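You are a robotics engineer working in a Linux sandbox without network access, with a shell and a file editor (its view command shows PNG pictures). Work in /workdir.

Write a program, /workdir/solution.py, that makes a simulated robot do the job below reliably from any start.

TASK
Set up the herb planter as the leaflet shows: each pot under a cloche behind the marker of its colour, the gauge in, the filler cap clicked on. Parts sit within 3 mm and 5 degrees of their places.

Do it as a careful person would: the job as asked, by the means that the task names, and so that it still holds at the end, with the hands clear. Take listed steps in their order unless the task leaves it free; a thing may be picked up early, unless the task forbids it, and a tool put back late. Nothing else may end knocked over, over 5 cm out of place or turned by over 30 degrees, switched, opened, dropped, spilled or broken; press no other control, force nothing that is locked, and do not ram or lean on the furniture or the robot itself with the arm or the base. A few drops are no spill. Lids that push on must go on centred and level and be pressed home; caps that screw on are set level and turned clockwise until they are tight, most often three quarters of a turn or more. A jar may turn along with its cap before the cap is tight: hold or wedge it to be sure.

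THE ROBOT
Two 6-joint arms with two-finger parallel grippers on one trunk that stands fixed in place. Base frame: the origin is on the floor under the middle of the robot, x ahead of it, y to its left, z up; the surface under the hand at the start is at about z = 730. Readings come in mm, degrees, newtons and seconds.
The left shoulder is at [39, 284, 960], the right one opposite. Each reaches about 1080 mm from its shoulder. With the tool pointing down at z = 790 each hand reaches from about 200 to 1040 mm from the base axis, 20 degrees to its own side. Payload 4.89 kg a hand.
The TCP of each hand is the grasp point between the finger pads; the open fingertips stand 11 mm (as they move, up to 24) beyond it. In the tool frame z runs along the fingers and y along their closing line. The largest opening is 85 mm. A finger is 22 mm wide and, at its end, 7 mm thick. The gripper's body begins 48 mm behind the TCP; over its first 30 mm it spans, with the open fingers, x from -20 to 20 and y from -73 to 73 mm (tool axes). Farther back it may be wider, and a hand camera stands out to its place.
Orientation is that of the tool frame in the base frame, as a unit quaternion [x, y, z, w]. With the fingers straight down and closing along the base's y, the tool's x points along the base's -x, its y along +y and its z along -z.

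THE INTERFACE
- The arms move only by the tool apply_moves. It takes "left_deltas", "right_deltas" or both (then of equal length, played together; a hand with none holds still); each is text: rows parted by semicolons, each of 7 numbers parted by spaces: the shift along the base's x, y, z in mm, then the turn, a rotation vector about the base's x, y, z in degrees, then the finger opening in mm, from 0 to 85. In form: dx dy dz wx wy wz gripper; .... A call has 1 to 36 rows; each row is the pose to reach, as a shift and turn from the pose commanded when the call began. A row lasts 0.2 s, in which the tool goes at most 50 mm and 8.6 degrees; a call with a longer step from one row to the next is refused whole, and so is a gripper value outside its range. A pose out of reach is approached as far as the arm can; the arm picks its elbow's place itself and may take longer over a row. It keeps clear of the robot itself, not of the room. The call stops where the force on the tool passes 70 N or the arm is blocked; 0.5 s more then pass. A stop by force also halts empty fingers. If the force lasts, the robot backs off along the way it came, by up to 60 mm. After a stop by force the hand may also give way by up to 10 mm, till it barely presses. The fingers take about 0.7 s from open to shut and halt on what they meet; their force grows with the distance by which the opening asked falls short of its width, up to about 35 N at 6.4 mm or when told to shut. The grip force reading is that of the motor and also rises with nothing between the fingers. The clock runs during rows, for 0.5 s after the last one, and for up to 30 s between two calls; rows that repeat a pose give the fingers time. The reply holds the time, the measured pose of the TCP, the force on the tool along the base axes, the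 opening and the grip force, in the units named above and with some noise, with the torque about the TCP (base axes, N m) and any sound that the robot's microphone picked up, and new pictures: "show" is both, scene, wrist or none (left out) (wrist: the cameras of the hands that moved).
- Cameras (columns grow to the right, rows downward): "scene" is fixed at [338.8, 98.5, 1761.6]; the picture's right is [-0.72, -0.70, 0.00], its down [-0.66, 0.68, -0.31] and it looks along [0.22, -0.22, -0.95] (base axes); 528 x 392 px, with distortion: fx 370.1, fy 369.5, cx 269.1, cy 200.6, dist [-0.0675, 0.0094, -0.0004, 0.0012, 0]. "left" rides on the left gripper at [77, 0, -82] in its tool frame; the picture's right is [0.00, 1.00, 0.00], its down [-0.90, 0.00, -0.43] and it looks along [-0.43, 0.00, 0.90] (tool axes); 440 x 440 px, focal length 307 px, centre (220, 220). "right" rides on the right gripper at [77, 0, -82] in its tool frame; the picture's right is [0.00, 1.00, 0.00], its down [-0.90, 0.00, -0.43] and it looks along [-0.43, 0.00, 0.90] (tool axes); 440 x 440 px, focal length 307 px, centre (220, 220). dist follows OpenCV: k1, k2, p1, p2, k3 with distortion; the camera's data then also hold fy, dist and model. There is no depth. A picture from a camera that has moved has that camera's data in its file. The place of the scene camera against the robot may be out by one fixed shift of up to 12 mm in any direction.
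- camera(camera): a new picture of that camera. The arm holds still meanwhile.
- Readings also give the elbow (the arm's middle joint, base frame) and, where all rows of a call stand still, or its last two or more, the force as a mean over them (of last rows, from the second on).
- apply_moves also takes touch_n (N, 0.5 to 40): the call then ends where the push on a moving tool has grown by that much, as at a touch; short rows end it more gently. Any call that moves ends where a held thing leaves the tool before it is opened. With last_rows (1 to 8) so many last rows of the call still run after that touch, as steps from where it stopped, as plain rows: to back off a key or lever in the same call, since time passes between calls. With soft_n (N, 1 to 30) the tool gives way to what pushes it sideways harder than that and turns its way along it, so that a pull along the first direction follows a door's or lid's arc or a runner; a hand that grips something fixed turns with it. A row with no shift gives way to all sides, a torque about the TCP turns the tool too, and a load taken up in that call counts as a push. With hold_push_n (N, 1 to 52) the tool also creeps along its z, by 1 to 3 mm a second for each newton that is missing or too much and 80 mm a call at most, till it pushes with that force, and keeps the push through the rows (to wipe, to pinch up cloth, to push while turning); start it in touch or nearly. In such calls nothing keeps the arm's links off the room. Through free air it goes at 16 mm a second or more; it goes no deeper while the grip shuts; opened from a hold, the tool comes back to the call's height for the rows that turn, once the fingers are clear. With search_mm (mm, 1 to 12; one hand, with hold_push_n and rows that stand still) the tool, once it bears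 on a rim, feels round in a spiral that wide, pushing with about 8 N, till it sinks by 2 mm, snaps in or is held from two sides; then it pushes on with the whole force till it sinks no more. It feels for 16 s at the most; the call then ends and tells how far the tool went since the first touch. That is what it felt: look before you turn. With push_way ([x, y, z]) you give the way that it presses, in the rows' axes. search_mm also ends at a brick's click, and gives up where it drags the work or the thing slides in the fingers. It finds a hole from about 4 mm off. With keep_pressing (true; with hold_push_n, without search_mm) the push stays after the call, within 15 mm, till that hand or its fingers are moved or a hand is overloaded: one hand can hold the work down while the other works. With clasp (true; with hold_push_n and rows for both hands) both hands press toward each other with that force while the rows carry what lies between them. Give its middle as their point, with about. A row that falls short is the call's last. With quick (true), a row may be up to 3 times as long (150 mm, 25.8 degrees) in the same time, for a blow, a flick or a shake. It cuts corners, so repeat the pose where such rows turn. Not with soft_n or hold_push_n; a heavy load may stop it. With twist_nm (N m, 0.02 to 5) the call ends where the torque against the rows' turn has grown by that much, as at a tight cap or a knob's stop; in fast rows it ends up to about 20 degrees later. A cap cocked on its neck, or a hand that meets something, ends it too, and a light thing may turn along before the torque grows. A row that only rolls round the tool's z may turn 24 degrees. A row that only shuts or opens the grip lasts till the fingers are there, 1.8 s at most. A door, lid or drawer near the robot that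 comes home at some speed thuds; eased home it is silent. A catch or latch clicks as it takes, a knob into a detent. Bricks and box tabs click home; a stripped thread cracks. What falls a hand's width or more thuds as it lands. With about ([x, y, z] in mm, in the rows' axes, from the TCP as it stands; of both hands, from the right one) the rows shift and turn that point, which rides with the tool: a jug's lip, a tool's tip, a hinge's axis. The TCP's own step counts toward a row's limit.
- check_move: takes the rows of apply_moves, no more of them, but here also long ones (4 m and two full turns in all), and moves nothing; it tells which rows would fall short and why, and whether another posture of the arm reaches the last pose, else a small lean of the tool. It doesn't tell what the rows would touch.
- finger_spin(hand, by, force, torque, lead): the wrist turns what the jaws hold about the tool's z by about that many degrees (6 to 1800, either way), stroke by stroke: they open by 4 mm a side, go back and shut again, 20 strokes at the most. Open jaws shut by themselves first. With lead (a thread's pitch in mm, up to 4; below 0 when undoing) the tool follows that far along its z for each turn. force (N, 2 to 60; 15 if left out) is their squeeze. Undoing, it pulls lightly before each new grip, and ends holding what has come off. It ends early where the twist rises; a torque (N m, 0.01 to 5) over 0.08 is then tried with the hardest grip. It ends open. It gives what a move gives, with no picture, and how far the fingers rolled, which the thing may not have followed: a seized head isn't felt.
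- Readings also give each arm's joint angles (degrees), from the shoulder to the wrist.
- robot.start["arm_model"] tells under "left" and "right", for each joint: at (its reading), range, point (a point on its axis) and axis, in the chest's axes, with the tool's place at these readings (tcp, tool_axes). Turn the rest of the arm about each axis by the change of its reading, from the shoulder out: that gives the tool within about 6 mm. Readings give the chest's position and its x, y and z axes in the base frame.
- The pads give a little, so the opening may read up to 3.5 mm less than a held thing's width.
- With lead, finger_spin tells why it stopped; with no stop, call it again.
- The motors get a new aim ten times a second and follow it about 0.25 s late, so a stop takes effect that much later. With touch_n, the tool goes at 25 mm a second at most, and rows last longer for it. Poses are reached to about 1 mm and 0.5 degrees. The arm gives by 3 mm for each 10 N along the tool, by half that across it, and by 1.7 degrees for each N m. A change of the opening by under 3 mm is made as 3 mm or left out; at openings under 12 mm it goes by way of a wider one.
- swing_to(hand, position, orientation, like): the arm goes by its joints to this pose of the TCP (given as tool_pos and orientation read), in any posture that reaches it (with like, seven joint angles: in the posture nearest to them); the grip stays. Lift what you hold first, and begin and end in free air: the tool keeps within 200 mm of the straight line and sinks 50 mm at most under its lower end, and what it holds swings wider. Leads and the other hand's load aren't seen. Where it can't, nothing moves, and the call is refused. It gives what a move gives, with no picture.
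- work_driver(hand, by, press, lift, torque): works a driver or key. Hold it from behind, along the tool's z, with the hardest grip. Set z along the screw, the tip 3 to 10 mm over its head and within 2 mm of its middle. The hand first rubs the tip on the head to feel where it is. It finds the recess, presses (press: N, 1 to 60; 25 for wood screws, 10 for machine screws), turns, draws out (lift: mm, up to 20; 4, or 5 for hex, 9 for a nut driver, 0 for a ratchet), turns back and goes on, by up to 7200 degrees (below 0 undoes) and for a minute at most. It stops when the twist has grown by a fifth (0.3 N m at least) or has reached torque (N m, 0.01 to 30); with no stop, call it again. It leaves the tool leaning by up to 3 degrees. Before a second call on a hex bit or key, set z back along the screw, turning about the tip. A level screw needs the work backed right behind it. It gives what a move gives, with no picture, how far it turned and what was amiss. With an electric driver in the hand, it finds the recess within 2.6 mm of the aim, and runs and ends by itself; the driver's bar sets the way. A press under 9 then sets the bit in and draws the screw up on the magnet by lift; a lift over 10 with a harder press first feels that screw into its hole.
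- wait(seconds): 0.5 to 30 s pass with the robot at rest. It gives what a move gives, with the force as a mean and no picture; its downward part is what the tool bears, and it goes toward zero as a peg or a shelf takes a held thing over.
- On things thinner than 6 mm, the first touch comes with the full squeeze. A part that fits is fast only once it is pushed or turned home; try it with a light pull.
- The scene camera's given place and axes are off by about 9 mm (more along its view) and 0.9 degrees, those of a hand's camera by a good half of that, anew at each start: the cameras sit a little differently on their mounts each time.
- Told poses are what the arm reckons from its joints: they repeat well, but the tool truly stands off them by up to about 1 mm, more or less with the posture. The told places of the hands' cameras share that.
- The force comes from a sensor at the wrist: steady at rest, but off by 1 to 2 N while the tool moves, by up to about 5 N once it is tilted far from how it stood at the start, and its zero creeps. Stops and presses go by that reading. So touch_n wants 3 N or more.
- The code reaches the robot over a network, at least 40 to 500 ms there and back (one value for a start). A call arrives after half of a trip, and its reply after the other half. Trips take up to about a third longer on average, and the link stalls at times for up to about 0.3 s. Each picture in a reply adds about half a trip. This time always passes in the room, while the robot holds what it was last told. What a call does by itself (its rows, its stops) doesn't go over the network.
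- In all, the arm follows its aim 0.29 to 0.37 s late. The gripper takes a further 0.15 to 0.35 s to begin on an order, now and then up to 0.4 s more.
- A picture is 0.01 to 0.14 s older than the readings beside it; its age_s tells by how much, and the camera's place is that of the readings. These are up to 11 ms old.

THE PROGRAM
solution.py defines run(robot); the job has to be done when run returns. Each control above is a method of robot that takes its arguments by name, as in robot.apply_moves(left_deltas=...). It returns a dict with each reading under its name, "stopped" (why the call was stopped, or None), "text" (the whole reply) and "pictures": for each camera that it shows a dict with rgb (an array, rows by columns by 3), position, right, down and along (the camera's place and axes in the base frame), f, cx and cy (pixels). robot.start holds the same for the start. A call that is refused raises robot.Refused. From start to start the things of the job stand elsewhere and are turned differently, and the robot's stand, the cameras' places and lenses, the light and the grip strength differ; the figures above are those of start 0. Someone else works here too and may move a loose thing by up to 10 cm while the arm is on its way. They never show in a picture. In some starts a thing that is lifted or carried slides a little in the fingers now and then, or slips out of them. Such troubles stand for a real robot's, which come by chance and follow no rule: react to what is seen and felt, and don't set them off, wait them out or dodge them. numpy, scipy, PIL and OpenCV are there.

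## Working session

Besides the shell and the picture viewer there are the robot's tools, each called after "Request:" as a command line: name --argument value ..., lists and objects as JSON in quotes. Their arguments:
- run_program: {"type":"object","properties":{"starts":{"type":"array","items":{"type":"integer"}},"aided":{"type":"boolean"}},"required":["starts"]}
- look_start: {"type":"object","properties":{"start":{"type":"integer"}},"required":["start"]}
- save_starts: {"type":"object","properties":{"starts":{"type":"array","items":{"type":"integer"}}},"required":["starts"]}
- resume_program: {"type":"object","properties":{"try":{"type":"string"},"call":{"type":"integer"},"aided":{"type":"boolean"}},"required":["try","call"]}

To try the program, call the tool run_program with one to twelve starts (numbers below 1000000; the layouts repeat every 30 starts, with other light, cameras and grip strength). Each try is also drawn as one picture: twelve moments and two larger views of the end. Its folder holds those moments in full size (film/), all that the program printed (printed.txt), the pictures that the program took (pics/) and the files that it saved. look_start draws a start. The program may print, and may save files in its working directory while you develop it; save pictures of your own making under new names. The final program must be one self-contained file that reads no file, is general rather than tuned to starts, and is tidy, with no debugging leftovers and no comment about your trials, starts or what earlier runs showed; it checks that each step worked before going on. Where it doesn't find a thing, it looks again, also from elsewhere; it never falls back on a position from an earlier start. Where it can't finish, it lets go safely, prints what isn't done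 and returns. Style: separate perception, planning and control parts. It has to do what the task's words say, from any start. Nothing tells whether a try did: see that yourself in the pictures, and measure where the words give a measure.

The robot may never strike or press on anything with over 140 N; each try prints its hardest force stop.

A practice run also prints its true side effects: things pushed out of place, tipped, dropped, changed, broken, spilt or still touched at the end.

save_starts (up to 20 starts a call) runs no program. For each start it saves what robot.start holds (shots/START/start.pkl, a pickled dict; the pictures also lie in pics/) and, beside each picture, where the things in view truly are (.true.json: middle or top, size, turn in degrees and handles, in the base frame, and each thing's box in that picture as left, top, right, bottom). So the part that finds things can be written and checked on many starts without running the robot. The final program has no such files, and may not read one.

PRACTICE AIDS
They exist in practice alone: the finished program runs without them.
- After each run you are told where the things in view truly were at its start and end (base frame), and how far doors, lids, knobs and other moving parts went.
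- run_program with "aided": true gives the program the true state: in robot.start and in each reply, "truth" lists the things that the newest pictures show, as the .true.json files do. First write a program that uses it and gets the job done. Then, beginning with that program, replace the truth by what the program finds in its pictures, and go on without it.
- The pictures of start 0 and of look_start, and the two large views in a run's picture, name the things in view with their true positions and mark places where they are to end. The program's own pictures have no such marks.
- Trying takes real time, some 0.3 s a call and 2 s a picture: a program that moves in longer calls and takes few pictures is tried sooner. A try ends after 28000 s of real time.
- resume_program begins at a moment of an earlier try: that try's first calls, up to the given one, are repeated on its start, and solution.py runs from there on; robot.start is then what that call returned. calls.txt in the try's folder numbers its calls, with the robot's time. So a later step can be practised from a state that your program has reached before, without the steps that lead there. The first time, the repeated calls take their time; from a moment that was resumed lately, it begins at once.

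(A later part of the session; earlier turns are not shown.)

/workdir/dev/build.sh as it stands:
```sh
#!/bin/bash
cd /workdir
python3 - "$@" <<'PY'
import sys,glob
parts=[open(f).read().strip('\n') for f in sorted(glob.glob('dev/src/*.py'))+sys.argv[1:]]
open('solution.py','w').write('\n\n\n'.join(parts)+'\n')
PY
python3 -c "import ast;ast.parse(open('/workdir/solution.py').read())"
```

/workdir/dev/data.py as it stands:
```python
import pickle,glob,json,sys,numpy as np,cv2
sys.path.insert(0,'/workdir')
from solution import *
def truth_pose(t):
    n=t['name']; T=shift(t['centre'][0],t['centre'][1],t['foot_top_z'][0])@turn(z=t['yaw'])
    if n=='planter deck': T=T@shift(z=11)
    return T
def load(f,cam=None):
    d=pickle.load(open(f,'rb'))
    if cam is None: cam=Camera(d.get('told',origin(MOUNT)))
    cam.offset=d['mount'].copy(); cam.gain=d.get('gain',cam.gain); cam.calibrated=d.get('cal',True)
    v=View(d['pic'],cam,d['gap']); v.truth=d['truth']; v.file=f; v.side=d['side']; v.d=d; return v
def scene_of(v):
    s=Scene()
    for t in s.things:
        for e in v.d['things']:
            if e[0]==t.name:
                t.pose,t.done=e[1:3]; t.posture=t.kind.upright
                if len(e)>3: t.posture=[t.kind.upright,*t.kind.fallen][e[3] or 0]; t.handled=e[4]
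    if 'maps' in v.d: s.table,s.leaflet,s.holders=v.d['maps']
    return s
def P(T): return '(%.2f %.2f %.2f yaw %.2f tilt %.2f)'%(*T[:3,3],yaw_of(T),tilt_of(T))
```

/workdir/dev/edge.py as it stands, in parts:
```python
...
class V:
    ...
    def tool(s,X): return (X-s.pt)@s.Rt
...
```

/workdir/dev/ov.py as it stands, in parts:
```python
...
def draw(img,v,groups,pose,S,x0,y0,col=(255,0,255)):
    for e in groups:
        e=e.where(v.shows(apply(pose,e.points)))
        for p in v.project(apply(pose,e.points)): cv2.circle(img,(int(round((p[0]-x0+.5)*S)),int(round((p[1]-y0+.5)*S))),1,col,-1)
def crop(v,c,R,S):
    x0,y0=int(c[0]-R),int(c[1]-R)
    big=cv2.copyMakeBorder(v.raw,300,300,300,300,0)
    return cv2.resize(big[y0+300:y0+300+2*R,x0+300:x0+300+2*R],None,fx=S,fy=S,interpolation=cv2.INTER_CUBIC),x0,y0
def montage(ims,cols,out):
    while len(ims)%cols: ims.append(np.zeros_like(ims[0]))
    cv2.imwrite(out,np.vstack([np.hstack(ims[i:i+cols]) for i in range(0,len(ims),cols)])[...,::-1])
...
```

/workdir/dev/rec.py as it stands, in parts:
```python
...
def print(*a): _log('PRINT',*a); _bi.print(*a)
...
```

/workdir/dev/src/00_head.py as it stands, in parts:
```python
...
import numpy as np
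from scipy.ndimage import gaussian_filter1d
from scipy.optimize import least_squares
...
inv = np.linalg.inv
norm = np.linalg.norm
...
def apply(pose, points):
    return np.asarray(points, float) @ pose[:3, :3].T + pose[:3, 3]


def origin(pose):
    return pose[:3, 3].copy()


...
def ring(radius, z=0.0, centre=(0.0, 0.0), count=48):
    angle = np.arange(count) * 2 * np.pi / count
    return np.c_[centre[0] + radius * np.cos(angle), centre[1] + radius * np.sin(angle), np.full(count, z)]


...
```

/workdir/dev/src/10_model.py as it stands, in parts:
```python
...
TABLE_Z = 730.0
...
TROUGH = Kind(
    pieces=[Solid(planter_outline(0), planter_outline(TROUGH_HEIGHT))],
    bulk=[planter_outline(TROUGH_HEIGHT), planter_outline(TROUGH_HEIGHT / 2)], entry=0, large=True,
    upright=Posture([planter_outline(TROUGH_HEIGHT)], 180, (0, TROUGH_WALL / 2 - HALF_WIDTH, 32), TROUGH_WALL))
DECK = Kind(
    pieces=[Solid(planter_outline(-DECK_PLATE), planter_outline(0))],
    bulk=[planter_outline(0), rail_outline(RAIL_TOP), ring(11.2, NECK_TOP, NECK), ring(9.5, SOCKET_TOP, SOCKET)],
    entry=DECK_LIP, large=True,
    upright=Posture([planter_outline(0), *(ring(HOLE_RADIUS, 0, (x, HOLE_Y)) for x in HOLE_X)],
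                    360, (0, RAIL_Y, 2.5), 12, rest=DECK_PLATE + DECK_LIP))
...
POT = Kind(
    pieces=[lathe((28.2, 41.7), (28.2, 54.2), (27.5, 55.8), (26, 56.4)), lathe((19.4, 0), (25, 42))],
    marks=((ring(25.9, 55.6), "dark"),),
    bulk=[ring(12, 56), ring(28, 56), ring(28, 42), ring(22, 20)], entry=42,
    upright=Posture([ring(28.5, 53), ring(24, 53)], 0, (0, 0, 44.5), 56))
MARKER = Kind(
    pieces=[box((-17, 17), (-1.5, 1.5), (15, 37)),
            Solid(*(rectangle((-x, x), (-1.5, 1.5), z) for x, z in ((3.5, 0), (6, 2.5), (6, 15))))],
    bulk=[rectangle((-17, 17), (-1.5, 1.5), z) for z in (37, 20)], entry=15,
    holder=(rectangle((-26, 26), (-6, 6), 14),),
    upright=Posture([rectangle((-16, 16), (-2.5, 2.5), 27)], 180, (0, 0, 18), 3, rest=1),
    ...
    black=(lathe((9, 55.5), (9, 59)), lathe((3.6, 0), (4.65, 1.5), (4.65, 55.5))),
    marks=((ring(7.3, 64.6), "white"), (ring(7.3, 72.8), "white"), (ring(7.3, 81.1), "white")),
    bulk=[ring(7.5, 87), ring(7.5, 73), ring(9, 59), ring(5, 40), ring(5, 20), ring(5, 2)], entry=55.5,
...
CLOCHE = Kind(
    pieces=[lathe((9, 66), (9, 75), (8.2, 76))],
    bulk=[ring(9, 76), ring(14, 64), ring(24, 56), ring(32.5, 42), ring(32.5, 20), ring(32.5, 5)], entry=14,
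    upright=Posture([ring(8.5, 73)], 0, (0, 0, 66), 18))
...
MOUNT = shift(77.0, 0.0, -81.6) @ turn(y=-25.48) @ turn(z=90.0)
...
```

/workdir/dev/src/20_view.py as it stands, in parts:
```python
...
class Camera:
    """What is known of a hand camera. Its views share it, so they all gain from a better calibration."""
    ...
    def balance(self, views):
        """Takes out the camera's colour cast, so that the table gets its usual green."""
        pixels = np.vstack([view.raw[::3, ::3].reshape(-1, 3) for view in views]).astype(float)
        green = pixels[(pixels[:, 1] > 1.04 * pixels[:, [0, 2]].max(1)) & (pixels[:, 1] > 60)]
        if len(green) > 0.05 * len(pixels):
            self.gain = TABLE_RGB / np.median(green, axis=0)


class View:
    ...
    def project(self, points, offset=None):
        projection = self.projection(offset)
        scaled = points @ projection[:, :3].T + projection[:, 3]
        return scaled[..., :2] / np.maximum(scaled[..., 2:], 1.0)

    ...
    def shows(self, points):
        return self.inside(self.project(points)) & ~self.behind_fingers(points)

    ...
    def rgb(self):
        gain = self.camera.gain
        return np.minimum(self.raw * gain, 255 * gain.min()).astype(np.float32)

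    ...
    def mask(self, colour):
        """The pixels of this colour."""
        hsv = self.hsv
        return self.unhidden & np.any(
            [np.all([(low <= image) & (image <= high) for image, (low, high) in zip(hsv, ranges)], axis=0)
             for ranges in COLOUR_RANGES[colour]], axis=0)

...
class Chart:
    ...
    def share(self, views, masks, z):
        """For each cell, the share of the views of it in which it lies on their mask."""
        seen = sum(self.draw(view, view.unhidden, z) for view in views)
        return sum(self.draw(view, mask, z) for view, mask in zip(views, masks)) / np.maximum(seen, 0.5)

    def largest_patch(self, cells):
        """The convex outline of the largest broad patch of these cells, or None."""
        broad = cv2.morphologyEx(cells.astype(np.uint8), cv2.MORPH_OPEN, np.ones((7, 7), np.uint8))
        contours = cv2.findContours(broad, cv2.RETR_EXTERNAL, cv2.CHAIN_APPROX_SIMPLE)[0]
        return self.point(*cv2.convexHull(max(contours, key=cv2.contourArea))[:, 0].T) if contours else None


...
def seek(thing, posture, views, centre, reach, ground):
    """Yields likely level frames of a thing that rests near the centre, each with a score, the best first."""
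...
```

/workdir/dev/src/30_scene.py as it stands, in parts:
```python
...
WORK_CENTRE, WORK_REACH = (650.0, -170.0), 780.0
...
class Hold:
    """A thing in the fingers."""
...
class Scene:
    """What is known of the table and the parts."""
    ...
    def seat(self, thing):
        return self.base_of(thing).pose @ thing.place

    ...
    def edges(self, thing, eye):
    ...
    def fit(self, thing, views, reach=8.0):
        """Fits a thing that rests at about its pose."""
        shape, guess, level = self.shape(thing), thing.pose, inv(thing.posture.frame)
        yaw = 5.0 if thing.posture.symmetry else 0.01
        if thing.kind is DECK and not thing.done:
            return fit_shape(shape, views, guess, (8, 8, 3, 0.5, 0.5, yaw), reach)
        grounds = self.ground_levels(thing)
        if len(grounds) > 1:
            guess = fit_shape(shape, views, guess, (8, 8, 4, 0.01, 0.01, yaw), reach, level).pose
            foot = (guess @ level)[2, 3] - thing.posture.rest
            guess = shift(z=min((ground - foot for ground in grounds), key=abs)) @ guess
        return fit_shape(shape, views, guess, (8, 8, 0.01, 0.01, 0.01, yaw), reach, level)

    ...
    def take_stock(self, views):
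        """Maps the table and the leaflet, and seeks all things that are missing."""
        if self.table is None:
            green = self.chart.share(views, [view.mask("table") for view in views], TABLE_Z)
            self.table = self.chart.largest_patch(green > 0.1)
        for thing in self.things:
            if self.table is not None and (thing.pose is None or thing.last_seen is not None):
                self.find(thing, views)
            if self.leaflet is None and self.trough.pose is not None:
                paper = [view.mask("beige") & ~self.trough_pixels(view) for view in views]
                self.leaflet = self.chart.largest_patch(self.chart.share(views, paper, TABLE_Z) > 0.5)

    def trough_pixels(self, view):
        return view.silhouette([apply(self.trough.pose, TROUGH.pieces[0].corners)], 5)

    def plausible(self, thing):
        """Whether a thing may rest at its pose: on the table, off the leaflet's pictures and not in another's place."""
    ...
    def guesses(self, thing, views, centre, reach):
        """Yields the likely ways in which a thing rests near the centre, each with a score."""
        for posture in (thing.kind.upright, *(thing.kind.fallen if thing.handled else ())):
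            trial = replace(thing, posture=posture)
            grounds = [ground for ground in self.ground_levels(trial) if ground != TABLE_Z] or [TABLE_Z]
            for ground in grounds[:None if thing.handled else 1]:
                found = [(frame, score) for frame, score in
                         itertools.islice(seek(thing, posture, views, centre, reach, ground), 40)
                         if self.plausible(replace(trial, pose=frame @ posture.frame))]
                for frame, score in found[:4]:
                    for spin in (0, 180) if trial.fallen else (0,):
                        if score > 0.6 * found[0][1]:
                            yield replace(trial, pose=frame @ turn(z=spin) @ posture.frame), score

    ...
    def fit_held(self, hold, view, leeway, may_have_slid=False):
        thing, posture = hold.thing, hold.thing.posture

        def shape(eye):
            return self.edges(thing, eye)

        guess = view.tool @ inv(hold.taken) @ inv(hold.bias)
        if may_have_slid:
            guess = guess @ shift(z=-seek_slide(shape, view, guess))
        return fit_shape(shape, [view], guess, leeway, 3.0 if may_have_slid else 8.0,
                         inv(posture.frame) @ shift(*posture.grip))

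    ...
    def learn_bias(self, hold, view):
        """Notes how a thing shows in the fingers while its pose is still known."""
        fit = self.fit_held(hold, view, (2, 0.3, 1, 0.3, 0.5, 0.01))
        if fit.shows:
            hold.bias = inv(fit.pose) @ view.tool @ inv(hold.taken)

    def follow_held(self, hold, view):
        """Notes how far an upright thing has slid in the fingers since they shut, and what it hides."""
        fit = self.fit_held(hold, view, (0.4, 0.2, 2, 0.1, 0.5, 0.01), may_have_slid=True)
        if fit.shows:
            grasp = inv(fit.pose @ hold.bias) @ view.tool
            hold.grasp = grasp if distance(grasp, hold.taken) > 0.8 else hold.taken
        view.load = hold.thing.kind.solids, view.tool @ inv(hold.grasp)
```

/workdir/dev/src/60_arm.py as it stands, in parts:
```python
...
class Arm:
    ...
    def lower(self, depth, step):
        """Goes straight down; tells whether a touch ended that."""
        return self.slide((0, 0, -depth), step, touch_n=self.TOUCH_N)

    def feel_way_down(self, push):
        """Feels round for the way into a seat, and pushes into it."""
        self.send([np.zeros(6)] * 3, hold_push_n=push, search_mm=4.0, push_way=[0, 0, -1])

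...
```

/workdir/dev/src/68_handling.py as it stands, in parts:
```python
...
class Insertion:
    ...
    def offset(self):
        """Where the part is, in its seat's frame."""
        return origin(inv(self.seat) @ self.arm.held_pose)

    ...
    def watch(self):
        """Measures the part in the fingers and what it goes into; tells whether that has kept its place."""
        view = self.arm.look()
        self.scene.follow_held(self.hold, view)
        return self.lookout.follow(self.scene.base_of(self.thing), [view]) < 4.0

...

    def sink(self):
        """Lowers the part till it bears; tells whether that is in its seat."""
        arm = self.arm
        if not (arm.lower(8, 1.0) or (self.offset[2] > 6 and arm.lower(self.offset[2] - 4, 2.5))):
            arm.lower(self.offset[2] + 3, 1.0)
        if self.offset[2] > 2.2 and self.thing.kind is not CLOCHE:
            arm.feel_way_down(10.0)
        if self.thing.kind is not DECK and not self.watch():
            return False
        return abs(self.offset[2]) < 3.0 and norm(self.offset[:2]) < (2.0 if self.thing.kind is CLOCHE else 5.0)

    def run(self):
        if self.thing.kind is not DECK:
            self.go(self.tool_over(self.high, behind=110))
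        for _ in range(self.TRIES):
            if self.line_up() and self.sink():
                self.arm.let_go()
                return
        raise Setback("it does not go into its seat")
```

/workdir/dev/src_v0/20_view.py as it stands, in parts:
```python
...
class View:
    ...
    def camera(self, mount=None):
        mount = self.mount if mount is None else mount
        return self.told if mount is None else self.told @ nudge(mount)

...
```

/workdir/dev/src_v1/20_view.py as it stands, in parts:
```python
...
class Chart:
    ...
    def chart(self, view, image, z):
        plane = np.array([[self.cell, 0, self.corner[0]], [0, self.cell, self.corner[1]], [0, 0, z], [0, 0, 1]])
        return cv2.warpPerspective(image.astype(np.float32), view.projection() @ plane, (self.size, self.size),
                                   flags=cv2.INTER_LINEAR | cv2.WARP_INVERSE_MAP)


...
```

```bash
cd /workdir && python - <<'E'
import sys; sys.path.insert(0,'/workdir/dev')
from ov import *
ims=[]
for r,ns in (('014_start6',(3,7)),('014_start4',(3,7)),('014_start8',(2,3))):
    cams={}; views=[]
    for n in range(1,9):
        d=pickle.load(open('runs/%s/v%03d.pkl'%(r,n),'rb')); cams.setdefault(d['side'],Camera(origin(MOUNT)))
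        views.append(load('runs/%s/v%03d.pkl'%(r,n),cams[d['side']]))
    for side,c in cams.items(): c.balance([v for v in views if v.side==side])
    for n in ns:
        v=views[n-1]; im=v.rgb.astype(np.uint8).copy(); m=v.mask('beige'); im[m&(np.indices(m.shape).sum(0)%4==0)]=(255,0,255); ims.append(im)
    print(r,[(t['name'],t['centre']) for t in views[1].truth if 'mark' in t['name'] or 'cap' in t['name']])
montage([ims[i] for i in (0,2,4,1,3,5)],3,'/tmp/b.png')
E
```

```text
014_start6 [('red basil marker', [775.0, 221.0, 759.0]), ('yellow chives marker', [820.0, 221.0, 759.0]), ('blue parsley marker', [730.0, 222.0, 759.0]), ('filler cap', [957.0, 219.0, 748.0])]
014_start4 [('red basil marker', [723.0, 222.0, 759.0]), ('yellow chives marker', [768.0, 222.0, 759.0]), ('blue parsley marker', [678.0, 222.0, 759.0]), ('filler cap', [887.0, 222.0, 748.0])]
014_start8 [('red basil marker', [623.0, 222.0, 759.0]), ('yellow chives marker', [668.0, 222.0, 759.0]), ('blue parsley marker', [578.0, 222.0, 759.0]), ('filler cap', [805.0, 222.0, 748.0])]
```

View /tmp/b.png

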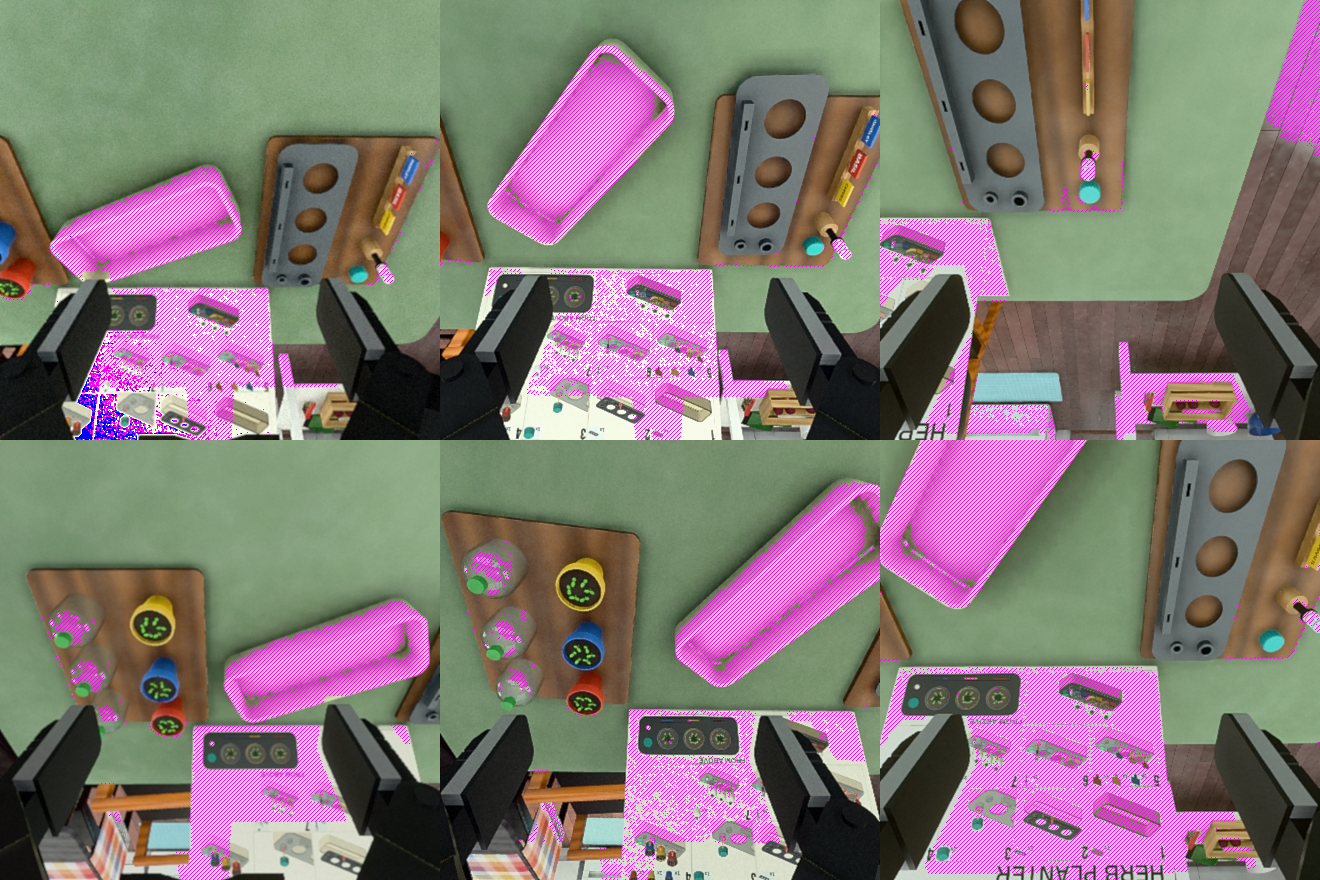

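```bash
cd /workdir && python - <<'E'
p='/workdir/dev/src/30_scene.py'; s=open(p).read()
s=s.replace('''                paper = [view.mask("beige") & ~self.trough_pixels(view) for view in views]
                self.leaflet = self.chart.largest_patch(self.chart.share(views, paper, TABLE_Z) > 0.5)
''','''                self.map_leaflet(views)

    def map_leaflet(self, views):
        masks = [view.mask("white") & ~self.trough_pixels(view) for view in views]
        paper = (self.chart.share(views, masks, TABLE_Z) > 0.55).astype(np.uint8)
        self.leaflet = self.chart.largest_patch(cv2.morphologyEx(paper, cv2.MORPH_CLOSE, np.ones((5, 5), np.uint8)))
''')
s=s.replace("        if len(grounds) > 1:\n","        if len(grounds) > 1 and views[-1].camera.calibrated:\n")
open(p,'w').write(s)
E
dev/build.sh; sed -i 's/Pool(6)/Pool(2)/' dev/t_stock.py; python dev/t_stock.py runs/014_* runs/013_*; python - <<'E'
import sys; sys.path.insert(0,'/workdir/dev')
from ov import *
r='runs/014_start8'; cams={}; views=[]
for n in range(1,9):
    d=pickle.load(open('%s/v%03d.pkl'%(r,n),'rb')); cams.setdefault(d['side'],Camera(origin(MOUNT)))
    views.append(load('%s/v%03d.pkl'%(r,n),cams[d['side']])); views[-1].camera.calibrated=False
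for side,c in cams.items(): c.balance([v for v in views if v.side==side])
s=Scene(); s.take_stock(views)
m=s.markers[2]
for g,sc in s.guesses(m,views,WORK_CENTRE,WORK_REACH):
    print(P(g.pose),sc,[(round(f.share,2),f.count,round(f.spread,1)) for f in [s.fit(g,[v],5) for v in views[:4]]])
E
```

```text
014_start10 5.3s leaf x870 y-340..120 true [959.0, -124.0] room 178 table 223 []
014_start11 5.3s leaf x1020 y-465..-50 true [] room 162 table 227 []
014_start12 5.3s leaf x920 y-495..-40 true [] room 182 table 227 []
014_start13 5.6s leaf x1015 y-460..-45 true [] room 182 table 216 ['the gauge 8']
014_start14 5.4s leaf x920 y-500..-40 true [] room 179 table 227 []
014_start2 5.5s leaf x970 y-410..20 true [] room 185 table 212 []
014_start3 5.1s leaf x970 y-310..150 true [] room 188 table 198 []
014_start4 5.1s leaf x970 y-400..95 true [] room 183 table 220 []
014_start5 5.2s leaf x870 y-375..90 true [960.0, -150.0] room 180 table 216 []
014_start6 4.7s leaf x1010 y-385..120 true [] room 177 table 228 ['the filler cap MISSING', 'the red pot 7', 'the red marker 7', 'the yellow marker 7', 'the gauge 8']
014_start8 5.2s leaf x870 y-365..85 true [960.0, -150.0] room 177 table 224 ['the blue marker MISSING']
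014_start9 5.1s leaf x920 y-375..95 true [] room 162 table 225 []
013_start29 4.9s leaf x870 y-500..-35 true [962.0, -248.0] room 176 table 227 []
```

```bash
cd /workdir && python - <<'E'
import sys; sys.path.insert(0,'/workdir/dev')
from ov import *
for r,name,c in (('runs/014_start6','cap',(957,219)),('runs/014_start8','blue marker',(578,222))):
    cams={}; views=[]
    for n in range(1,9):
        d=pickle.load(open('%s/v%03d.pkl'%(r,n),'rb')); cams.setdefault(d['side'],Camera(origin(MOUNT)))
        views.append(load('%s/v%03d.pkl'%(r,n),cams[d['side']])); views[-1].camera.calibrated=False
    for side,cm in cams.items(): cm.balance([v for v in views if v.side==side])
    s=Scene(); s.take_stock(views)
    m=[t for t in s.things if name in t.name][0]
    for f,sc in itertools.islice(seek(m,m.kind.upright,views,WORK_CENTRE,WORK_REACH,740),6):
        g=replace(m,pose=f,posture=m.kind.upright)
        print(P(f),round(sc,2),s.plausible(g),[(round(f.share,2),f.count,round(f.spread,1)) for f in [s.fit(g,[v],5) for v in views[:4]]])
    print([ (v.shows(np.array([[*c,760.]]))[0], v.project(np.array([*c,760.])).round()) for v in views[:4]])
E
```

```text
(1088.00 -324.00 740.00 yaw 0.00 tilt 0.00) 0.81 True [(0.0, 0, np.float64(8.0)), (0.0, 0, np.float64(8.0)), (0.0, 0, np.float64(8.0)), (0.0, 0, np.float64(8.0))]
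(940.00 222.00 740.00 yaw 0.00 tilt 0.00) 0.31 True [(0.98, 59, np.float64(1.0)), (0.93, 53, np.float64(0.8)), (1.0, 83, np.float64(0.6)), (0.0, 0, np.float64(8.0))]
(1050.00 -92.00 740.00 yaw 0.00 tilt 0.00) 0.21 False [(0.0, 0, np.float64(8.0)), (0.0, 0, np.float64(8.0)), (0.2, 17, np.float64(2.2)), (0.0, 0, np.float64(8.0))]
[(np.False_, array([212., 439.])), (np.True_, array([210., 278.])), (np.True_, array([358., 282.])), (np.False_, array([340., 438.]))]
(676.00 -394.00 741.00 yaw -90.00 tilt 0.00) 0.59 False [(0.0, 0, np.float64(8.0)), (0.0, 0, np.float64(8.0)), (0.0, 0, np.float64(8.0)), (0.0, 0, np.float64(8.0))]
(700.00 -414.00 741.00 yaw 20.00 tilt 0.00) 0.34 False [(0.0, 0, np.float64(8.0)), (0.0, 0, np.float64(8.0)), (0.0, 0, np.float64(8.0)), (0.0, 0, np.float64(8.0))]
(702.00 -376.00 741.00 yaw 0.00 tilt 0.00) 0.31 False [(0.0, 0, np.float64(8.0)), (0.0, 0, np.float64(8.0)), (0.0, 0, np.float64(8.0)), (0.0, 0, np.float64(8.0))]
(1152.00 42.00 741.00 yaw 30.00 tilt 0.00) 0.27 False [(0.0, 0, np.float64(8.0)), (0.0, 0, np.float64(8.0)), (0.59, 46, np.float64(2.0)), (0.0, 0, np.float64(8.0))]
(752.00 -388.00 741.00 yaw -90.00 tilt 0.00) 0.23 False [(0.0, 0, np.float64(8.0)), (0.0, 0, np.float64(8.0)), (0.0, 0, np.float64(8.0)), (0.0, 0, np.float64(8.0))]
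(1310.00 -328.00 741.00 yaw 30.00 tilt 0.00) 0.21 False [(0.0, 0, np.float64(8.0)), (0.0, 0, np.float64(8.0)), (0.28, 22, np.float64(2.7)), (0.0, 0, np.float64(8.0))]
[(np.True_, array([212., 286.])), (np.False_, array([207.,  -2.])), (np.False_, array([474.,  20.])), (np.False_, array([385., 284.]))]
```

```bash
cd /workdir && python - <<'E'
p='/workdir/dev/src/30_scene.py'; s=open(p).read()
s=s.replace('''                self.map_leaflet(views)

    def map_leaflet(self, views):
        masks = [view.mask("white") & ~self.trough_pixels(view) for view in views]
        paper = (self.chart.share(views, masks, TABLE_Z) > 0.55).astype(np.uint8)
        self.leaflet = self.chart.largest_patch(cv2.morphologyEx(paper, cv2.MORPH_CLOSE, np.ones((5, 5), np.uint8)))
''','''                paper = [binary_fill_holes(view.mask("white") & ~self.trough_pixels(view)) for view in views]
                self.leaflet = self.chart.largest_patch(self.chart.share(views, paper, TABLE_Z) > 0.4)
''')
s=s.replace('''                        if score > 0.6 * found[0][1]:
                            yield replace''','''                        yield replace''')
open(p,'w').write(s)
E
sed -i 's/from scipy.ndimage import gaussian_filter1d/from scipy.ndimage import binary_fill_holes, gaussian_filter1d/' dev/src/00_head.py
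dev/build.sh; python dev/t_stock.py runs/014_* runs/013_*
cat > dev/t_slide.py <<'E'
"""offline: follow_held on recorded runs"""
import sys; sys.path.insert(0,'/workdir/dev')
from ov import *
import re
for r in sys.argv[1:]:
    prev=None; hold=None; out=[]
    for f in sorted(glob.glob(r+'/v*.pkl')):
        v=load(f); h=v.d['hold']
        if not h: prev=v; hold=None; continue
        s=scene_of(v); th=[t for t in s.things if t.name==h[0]][0]
        if th.kind is TROUGH: continue
        th.done=False
        if hold is None or hold.thing.name!=th.name:
            hold=Hold(th,None,h[1],h[1])
            if not th.kind.large: s.learn_bias(hold,prev)
        s.follow_held(hold,v)
        key='cloche' if th.kind is CLOCHE else th.name.split()[-1]
        c=[t for t in v.truth if t['name'].endswith(key) and (th.kind not in (POT,MARKER) or t['name'].startswith(th.colour))]
        if not c: continue
        pose=v.tool@inv(hold.grasp); p0=v.tool@inv(hold.taken)
        t=min(c,key=lambda t:norm(np.array(t['centre'])-origin(pose))); mid=(0,0,2.5 if th.kind is DECK else t['size'][2]/2)
        e=apply(pose,mid)-t['centre']; e0=apply(p0,mid)-t['centre']
        if norm(e-e0)>0.1 or abs(e).max()>2: print(r[5:],f[-8:-4],th.name,'was',e0.round(1),'now',e.round(1))
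E
python dev/t_slide.py runs/014_start{2,3,4,5,6,8,9,10,11,12,14}
```

```text
014_start10 5.5s leaf x870 y-355..185 true [959.0, -124.0] room 166 table 223 []
014_start11 5.6s leaf x1015 y-560..-50 true [] room 96 table 227 []
014_start12 5.6s leaf x920 y-555..-40 true [] room 182 table 227 []
014_start13 5.7s leaf x1015 y-545..-40 true [] room 140 table 216 ['the gauge 8']
014_start14 5.7s leaf x920 y-585..-30 true [] room 100 table 227 []
014_start2 6.1s leaf x970 y-465..45 true [] room 90 table 212 []
014_start3 5.9s leaf x970 y-345..290 true [] room 188 table 198 []
014_start4 6.1s leaf x970 y-400..125 true [] room 105 table 220 []
014_start5 5.8s leaf x870 y-410..595 true [960.0, -150.0] room 174 table 216 []
014_start6 6.1s leaf x1005 y-385..110 true [] room 97 table 228 ['the filler cap 10', 'the red pot 7', 'the red marker 7', 'the yellow marker 7', 'the gauge 8']
014_start8 5.4s leaf x870 y-415..595 true [960.0, -150.0] room 161 table 224 ['the blue marker MISSING']
014_start9 5.1s leaf x920 y-405..605 true [] room 149 table 225 []
013_start29 5.0s leaf x870 y-610..0 true [962.0, -248.0] room 87 table 227 []
014_start2 v054 the red marker was [-0.8  0.1 -0.6] now [-0.8  0.1 -2.2]
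014_start2 v055 the red marker was [ 0.3 -0.5 -0.5] now [ 0.3 -0.5 -2.1]
014_start3 v054 the red marker was [ 0.3 -0.8 -0.2] now [ 0.2 -0.7 -3.5]
014_start3 v059 the yellow marker was [ 0.3 -0.6 -0.6] now [ 0.2 -0.6 -1.4]
014_start3 v060 the yellow marker was [ 0.4 -0.1 -0. ] now [ 0.3 -0.1 -1.1]
014_start5 v054 the red marker was [ 0.4 -0.3 -0.3] now [ 0.4 -0.3 -1.8]
014_start5 v055 the red marker was [-0.3 -0.4 -0.5] now [-0.3 -0.3 -2.2]
014_start5 v090 cloche 3 was [ 0.  -0.   4.9] now [0.1 0.  0.3]
014_start5 v091 cloche 3 was [ 0.9 -0.3  4.3] now [ 0.9 -0.2 -0.3]
014_start5 v092 cloche 3 was [-0.  -0.5  4.7] now [ 0.  -0.5  0. ]
014_start5 v093 cloche 3 was [0.3 0.2 4.2] now [ 0.4  0.3 -0.4]
014_start6 v070 the yellow marker was [-0.4 -0.2  0.4] now [-0.3 -0.2 -0.5]
014_start6 v071 the yellow marker was [ 0.  -0.8 -0.2] now [ 0.1 -0.8 -1.5]
014_start6 v077 the blue marker was [ 0.3  0.2 -0.1] now [ 0.4  0.2 -1.1]
014_start6 v082 the gauge was [1.  0.3 0.3] now [ 0.9  0.3 -7.6]
014_start6 v083 the gauge was [ 0.3  0.1 -0.1] now [ 0.2  0.1 -8. ]
014_start9 v056 the red marker was [-0.2  0.1 -0.3] now [-0.2  0.1 -1.9]
014_start9 v057 the red marker was [0.2 0.3 0.1] now [ 0.3  0.4 -3.5]
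014_start9 v063 the yellow marker was [ 0.  -0.1 -0.3] now [-0.  -0.1 -1.3]
014_start9 v068 the blue marker was [ 0.1  0.1 12.1] now [-0.1  0.1 -0.5]
014_start9 v069 the blue marker was [ 0.3 -0.3 11.8] now [ 0.2 -0.4 -0.1]
014_start9 v070 the blue marker was [-0.1  0.  11.2] now [-0.1  0.  -0.8]
014_start9 v071 the blue marker was [ 0.1 -0.1 12. ] now [-0.  -0.1  0. ]
014_start9 v076 the gauge was [-0.1  0.6  1.7] now [-0.   0.5 -0.5]
014_start9 v077 the gauge was [ 0.1 -0.2  2. ] now [ 0.2 -0.3 -0.2]
014_start9 v082 cloche 1 was [ 0.6 -0.6  2. ] now [ 0.5 -0.6 -0.4]
014_start9 v083 cloche 1 was [ 1.1 -0.5  1.7] now [ 1.  -0.5 -0.7]
014_start10 v056 the red marker was [0.6 0.3 0.7] now [ 0.7  0.3 -1.5]
014_start10 v061 the yellow marker was [-0.  -0.2 -0.7] now [-0.1 -0.2 -1.5]
014_start10 v062 the yellow marker was [-0.2 -0.1 -0.5] now [-0.2 -0.1 -1.6]
014_start11 v053 the red marker was [-0.2 -0.9  0.5] now [-0.1 -0.9 -0.5]
014_start11 v054 the red marker was [-0.2 -0.8 -0.1] now [-0.1 -0.8 -2.4]
014_start12 v087 cloche 3 was [-0.5 -1.3  0.6] now [-0.5 -1.3 -0.6]
014_start12 v088 cloche 3 was [-0.7 -1.2  1.2] now [-0.7 -1.2  0.1]
```

```bash
cd /workdir && cat > /tmp/x.py <<'E'
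import sys; sys.path.insert(0,'/workdir/dev')
from ov import *
ims=[]
for r,n,nh in ((3,52,53),(3,54,53),(9,55,56),(9,57,56),(6,81,82),(6,82,82)):
    v=load('runs/014_start%d/v%03d.pkl'%(r,n)); h=load('runs/014_start%d/v%03d.pkl'%(r,nh)).d['hold']
    s=scene_of(v); th=[t for t in s.things if t.name==h[0]][0]; pose=v.tool@inv(h[1])
    c=v.project(apply(pose,th.kind.pieces[0].corners.mean(0)))
    img,x0,y0=crop(v,c,66,5)
    draw(img,v,s.edges(th,apply(inv(pose),v.eye)),pose,5,x0,y0,(0,255,255)); ims.append(img[:,220:440])
montage(ims,6,'/tmp/a.png')
E
python /tmp/x.py
```

```text
(no output)
```

View /tmp/a.png

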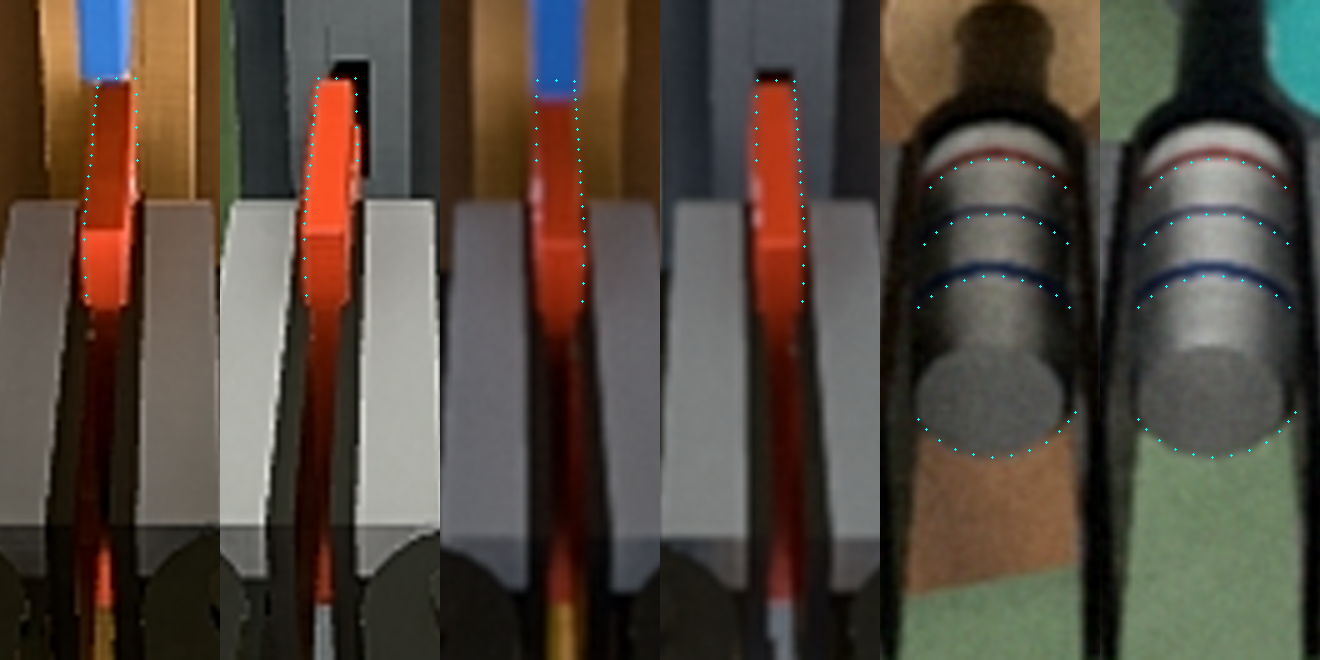

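```bash
cd /workdir && python - <<'E'
p='/workdir/dev/src/10_model.py'; s=open(p).read()
s=s.replace('''    marks=((ring(7.3, 64.6), "white"), (ring(7.3, 72.8), "white"), (ring(7.3, 81.1), "white")),''','''    marks=tuple((ring(7.3, z), "white") for z in (59.0, 64.6, 72.8, 81.1)),''')
open(p,'w').write(s)
p='/workdir/dev/src/30_scene.py'; s=open(p).read()
s=s.replace('''        thing, posture = hold.thing, hold.thing.posture

        def shape(eye):
            return self.edges(thing, eye)

        guess = view.tool @ inv(hold.taken) @ inv(hold.bias)
''','''        guess = view.tool @ inv(hold.taken) @ inv(hold.bias)
        shape, posture = self.shape(replace(hold.thing, pose=guess)), hold.thing.posture
''')
open(p,'w').write(s)
p='/workdir/dev/src/68_handling.py'; s=open(p).read()
a=s.index("    def sink(self):"); b=s.index("    def run(self):")
s=s[:a]+'''    def sink(self):
        """Lowers the part till it bears; tells whether that is in its seat."""
        arm, kind = self.arm, self.thing.kind
        bears = (arm.lower(8, 1.0) or (self.offset[2] > 6 and arm.lower(self.offset[2] - 4, 2.5))
                 or arm.lower(self.offset[2] + 10, 1.0))
        if bears and self.offset[2] > 2.2 and kind is not CLOCHE:
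            arm.feel_way_down(10.0)
        if not bears or (kind is not DECK and not self.watch()):
            return False
        return self.offset[2] < 0.4 * kind.entry and norm(self.offset[:2]) < (2.0 if kind is CLOCHE else 5.0)

'''+s[b:]
open(p,'w').write(s)
E
dev/build.sh; python dev/t_slide.py runs/014_start{2,3,4,5,6,8,9,10,11,12,14}; dev/build.sh dev/rec.py
```

```text
014_start3 v054 the red marker was [ 0.3 -0.8 -0.2] now [ 0.3 -0.8 -2.7]
014_start3 v059 the yellow marker was [ 0.3 -0.6 -0.6] now [ 0.2 -0.6 -1.4]
014_start3 v060 the yellow marker was [ 0.4 -0.1 -0. ] now [ 0.3 -0.1 -1.1]
014_start5 v090 cloche 3 was [ 0.  -0.   4.9] now [0.1 0.  0.3]
014_start5 v091 cloche 3 was [ 0.9 -0.3  4.3] now [ 0.9 -0.2 -0.3]
014_start5 v092 cloche 3 was [-0.  -0.5  4.7] now [ 0.  -0.5  0. ]
014_start5 v093 cloche 3 was [0.3 0.2 4.2] now [ 0.4  0.3 -0.4]
014_start6 v070 the yellow marker was [-0.4 -0.2  0.4] now [-0.3 -0.2 -0.5]
014_start6 v071 the yellow marker was [ 0.  -0.8 -0.2] now [ 0.1 -0.8 -1.5]
014_start6 v077 the blue marker was [ 0.3  0.2 -0.1] now [ 0.4  0.2 -1.1]
014_start9 v056 the red marker was [-0.2  0.1 -0.3] now [-0.3  0.1  0.6]
014_start9 v057 the red marker was [0.2 0.3 0.1] now [ 0.2  0.3 -0.9]
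014_start9 v063 the yellow marker was [ 0.  -0.1 -0.3] now [-0.  -0.1 -1.3]
014_start9 v068 the blue marker was [ 0.1  0.1 12.1] now [-0.1  0.1 -0.5]
014_start9 v069 the blue marker was [ 0.3 -0.3 11.8] now [ 0.2 -0.4 -0.1]
014_start9 v070 the blue marker was [-0.1  0.  11.2] now [-0.1  0.  -0.8]
014_start9 v071 the blue marker was [ 0.1 -0.1 12. ] now [-0.  -0.1  0. ]
014_start9 v076 the gauge was [-0.1  0.6  1.7] now [-0.1  0.5 -0.5]
014_start9 v077 the gauge was [ 0.1 -0.2  2. ] now [ 0.2 -0.2 -0.2]
014_start9 v082 cloche 1 was [ 0.6 -0.6  2. ] now [ 0.5 -0.6 -0.4]
014_start9 v083 cloche 1 was [ 1.1 -0.5  1.7] now [ 1.  -0.5 -0.7]
014_start10 v056 the red marker was [0.6 0.3 0.7] now [ 0.5  0.4 -0.6]
014_start10 v061 the yellow marker was [-0.  -0.2 -0.7] now [-0.1 -0.2 -1.5]
014_start10 v062 the yellow marker was [-0.2 -0.1 -0.5] now [-0.2 -0.1 -1.6]
014_start11 v053 the red marker was [-0.2 -0.9  0.5] now [-0.1 -0.9 -0.8]
014_start11 v054 the red marker was [-0.2 -0.8 -0.1] now [-0.1 -0.8 -2.5]
014_start12 v087 cloche 3 was [-0.5 -1.3  0.6] now [-0.5 -1.3 -0.6]
014_start12 v088 cloche 3 was [-0.7 -1.2  1.2] now [-0.7 -1.2  0.1]
```

Request:
run_program --starts '[2,13]' --aided true

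```text
start 2: the program ran to its end; ended at 971 s after 508 calls; force stops 0; side effects: none; picture: runs/015_start2/film.png
truly, at the start (base frame, mm): planter trough middle [764.0, -174.0, 759.0], turned -175.0 degrees; planter deck middle [744.0, 53.0, 753.0], turned -6.0 degrees; red basil pot middle [890.0, -445.0, 768.0], turned -90.0 degrees; red basil marker middle [720.0, 186.0, 759.0], turned -2.0 degrees; cloche middle [690.0, -557.0, 778.0], turned -18.0 degrees; yellow chives pot middle [700.0, -445.0, 768.0], turned -90.0 degrees; yellow chives marker middle [765.0, 185.0, 759.0], turned -2.0 degrees; cloche middle [782.0, -553.0, 778.0], turned -90.0 degrees; blue parsley pot middle [788.0, -430.0, 768.0], turned 144.0 degrees; blue parsley marker middle [675.0, 188.0, 759.0], turned -2.0 degrees; cloche middle [890.0, -555.0, 778.0], turned -90.0 degrees; water gauge middle [832.0, 182.0, 783.0], turned -92.0 degrees; filler cap middle [902.0, 179.0, 748.0], turned -92.0 degrees; planter deck board middle [789.0, 112.0, 750.0], turned -92.0 degrees; herb pot board middle [795.0, -500.0, 735.0], turned -90.0 degrees; leaflet middle [1060.0, -200.0, 863.0], turned -90.0 degrees
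truly, at the end (base frame, mm): planter trough middle [490.0, -163.0, 759.0], turned 90.0 degrees; planter deck middle [490.0, -164.0, 794.0], turned -91.0 degrees; red basil pot middle [501.0, -72.0, 778.0], turned -61.0 degrees; red basil marker middle [449.0, -72.0, 811.0], turned -91.0 degrees; cloche middle [500.0, -148.0, 830.0], turned 26.0 degrees; yellow chives pot middle [500.0, -148.0, 778.0], turned -61.0 degrees; yellow chives marker middle [448.0, -148.0, 811.0], turned -91.0 degrees; cloche middle [501.0, -72.0, 830.0], turned -31.0 degrees; blue parsley pot middle [499.0, -225.0, 778.0], turned -170.0 degrees; blue parsley marker middle [448.0, -224.0, 811.0], turned -91.0 degrees; cloche middle [499.0, -224.0, 830.0], turned -46.0 degrees; water gauge middle [468.0, -281.0, 788.0], turned -108.0 degrees; filler cap middle [511.0, -281.0, 801.0], turned -137.0 degrees
The planter is set up.

start 13: the program ran to its end; ended at 2401 s after 1155 calls; force stops 0; side effects: none; picture: runs/015_start13/film.png
truly, at the start (base frame, mm): planter trough middle [758.0, -251.0, 759.0], turned 69.0 degrees; planter deck middle [846.0, 7.0, 753.0], turned 1.0 degrees; red basil pot middle [940.0, -495.0, 768.0], turned -90.0 degrees; red basil marker middle [771.0, 128.0, 759.0], turned 1.0 degrees; cloche middle [750.0, -605.0, 778.0], turned -90.0 degrees; yellow chives pot middle [750.0, -495.0, 768.0], turned -90.0 degrees; yellow chives marker middle [816.0, 128.0, 759.0], turned 1.0 degrees; cloche middle [834.0, -596.0, 778.0], turned -9.0 degrees; blue parsley pot middle [838.0, -479.0, 768.0], turned -91.0 degrees; blue parsley marker middle [726.0, 127.0, 759.0], turned 1.0 degrees; cloche middle [940.0, -605.0, 778.0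], turned -90.0 degrees; water gauge middle [883.0, 130.0, 783.0], turned -89.0 degrees; filler cap middle [953.0, 131.0, 748.0], turned -89.0 degrees
truly, at the end (base frame, mm): planter trough middle [552.0, -21.0, 759.0], turned -90.0 degrees; planter deck middle [552.0, -21.0, 794.0], turned -90.0 degrees; red basil pot middle [562.0, 71.0, 778.0], turned -60.0 degrees; red basil marker middle [511.0, 71.0, 811.0], turned -90.0 degrees; cloche middle [561.0, 71.0, 830.0], turned -34.0 degrees; yellow chives pot middle [561.0, -5.0, 778.0], turned -56.0 degrees; yellow chives marker middle [510.0, -5.0, 811.0], turned -90.0 degrees; cloche middle [562.0, -81.0, 830.0], turned 39.0 degrees; blue parsley pot middle [561.0, -81.0, 778.0], turned -46.0 degrees; blue parsley marker middle [510.0, -80.0, 811.0], turned -90.0 degrees; cloche middle [561.0, -6.0, 830.0], turned -36.0 degrees; water gauge middle [531.0, -137.0, 788.0], turned -119.0 degrees; filler cap middle [867.0, 6.0, 748.0], turned -105.0 degrees
the filler cap: it slipped out of the fingers
the filler cap: the deck is not where it was
the filler cap: the deck is not where it was
the filler cap: the deck is not where it was
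the filler cap: the deck is not where it was
cloche 1: it slipped out of the fingers
cloche 1: it slipped out of the fingers
cloche 2: it slipped out of the fingers
cloche 2: it slipped out of the fingers
the filler cap: it does not go into its seat
the filler cap: it does not go into its seat
the filler cap: it slipped out of the fingers
the filler cap: it does not go into its seat
the filler cap: it does not go into its seat
the filler cap: it does not go into its seat
Not done: the filler cap is not in its place; the filler cap was not heard to click on.
```

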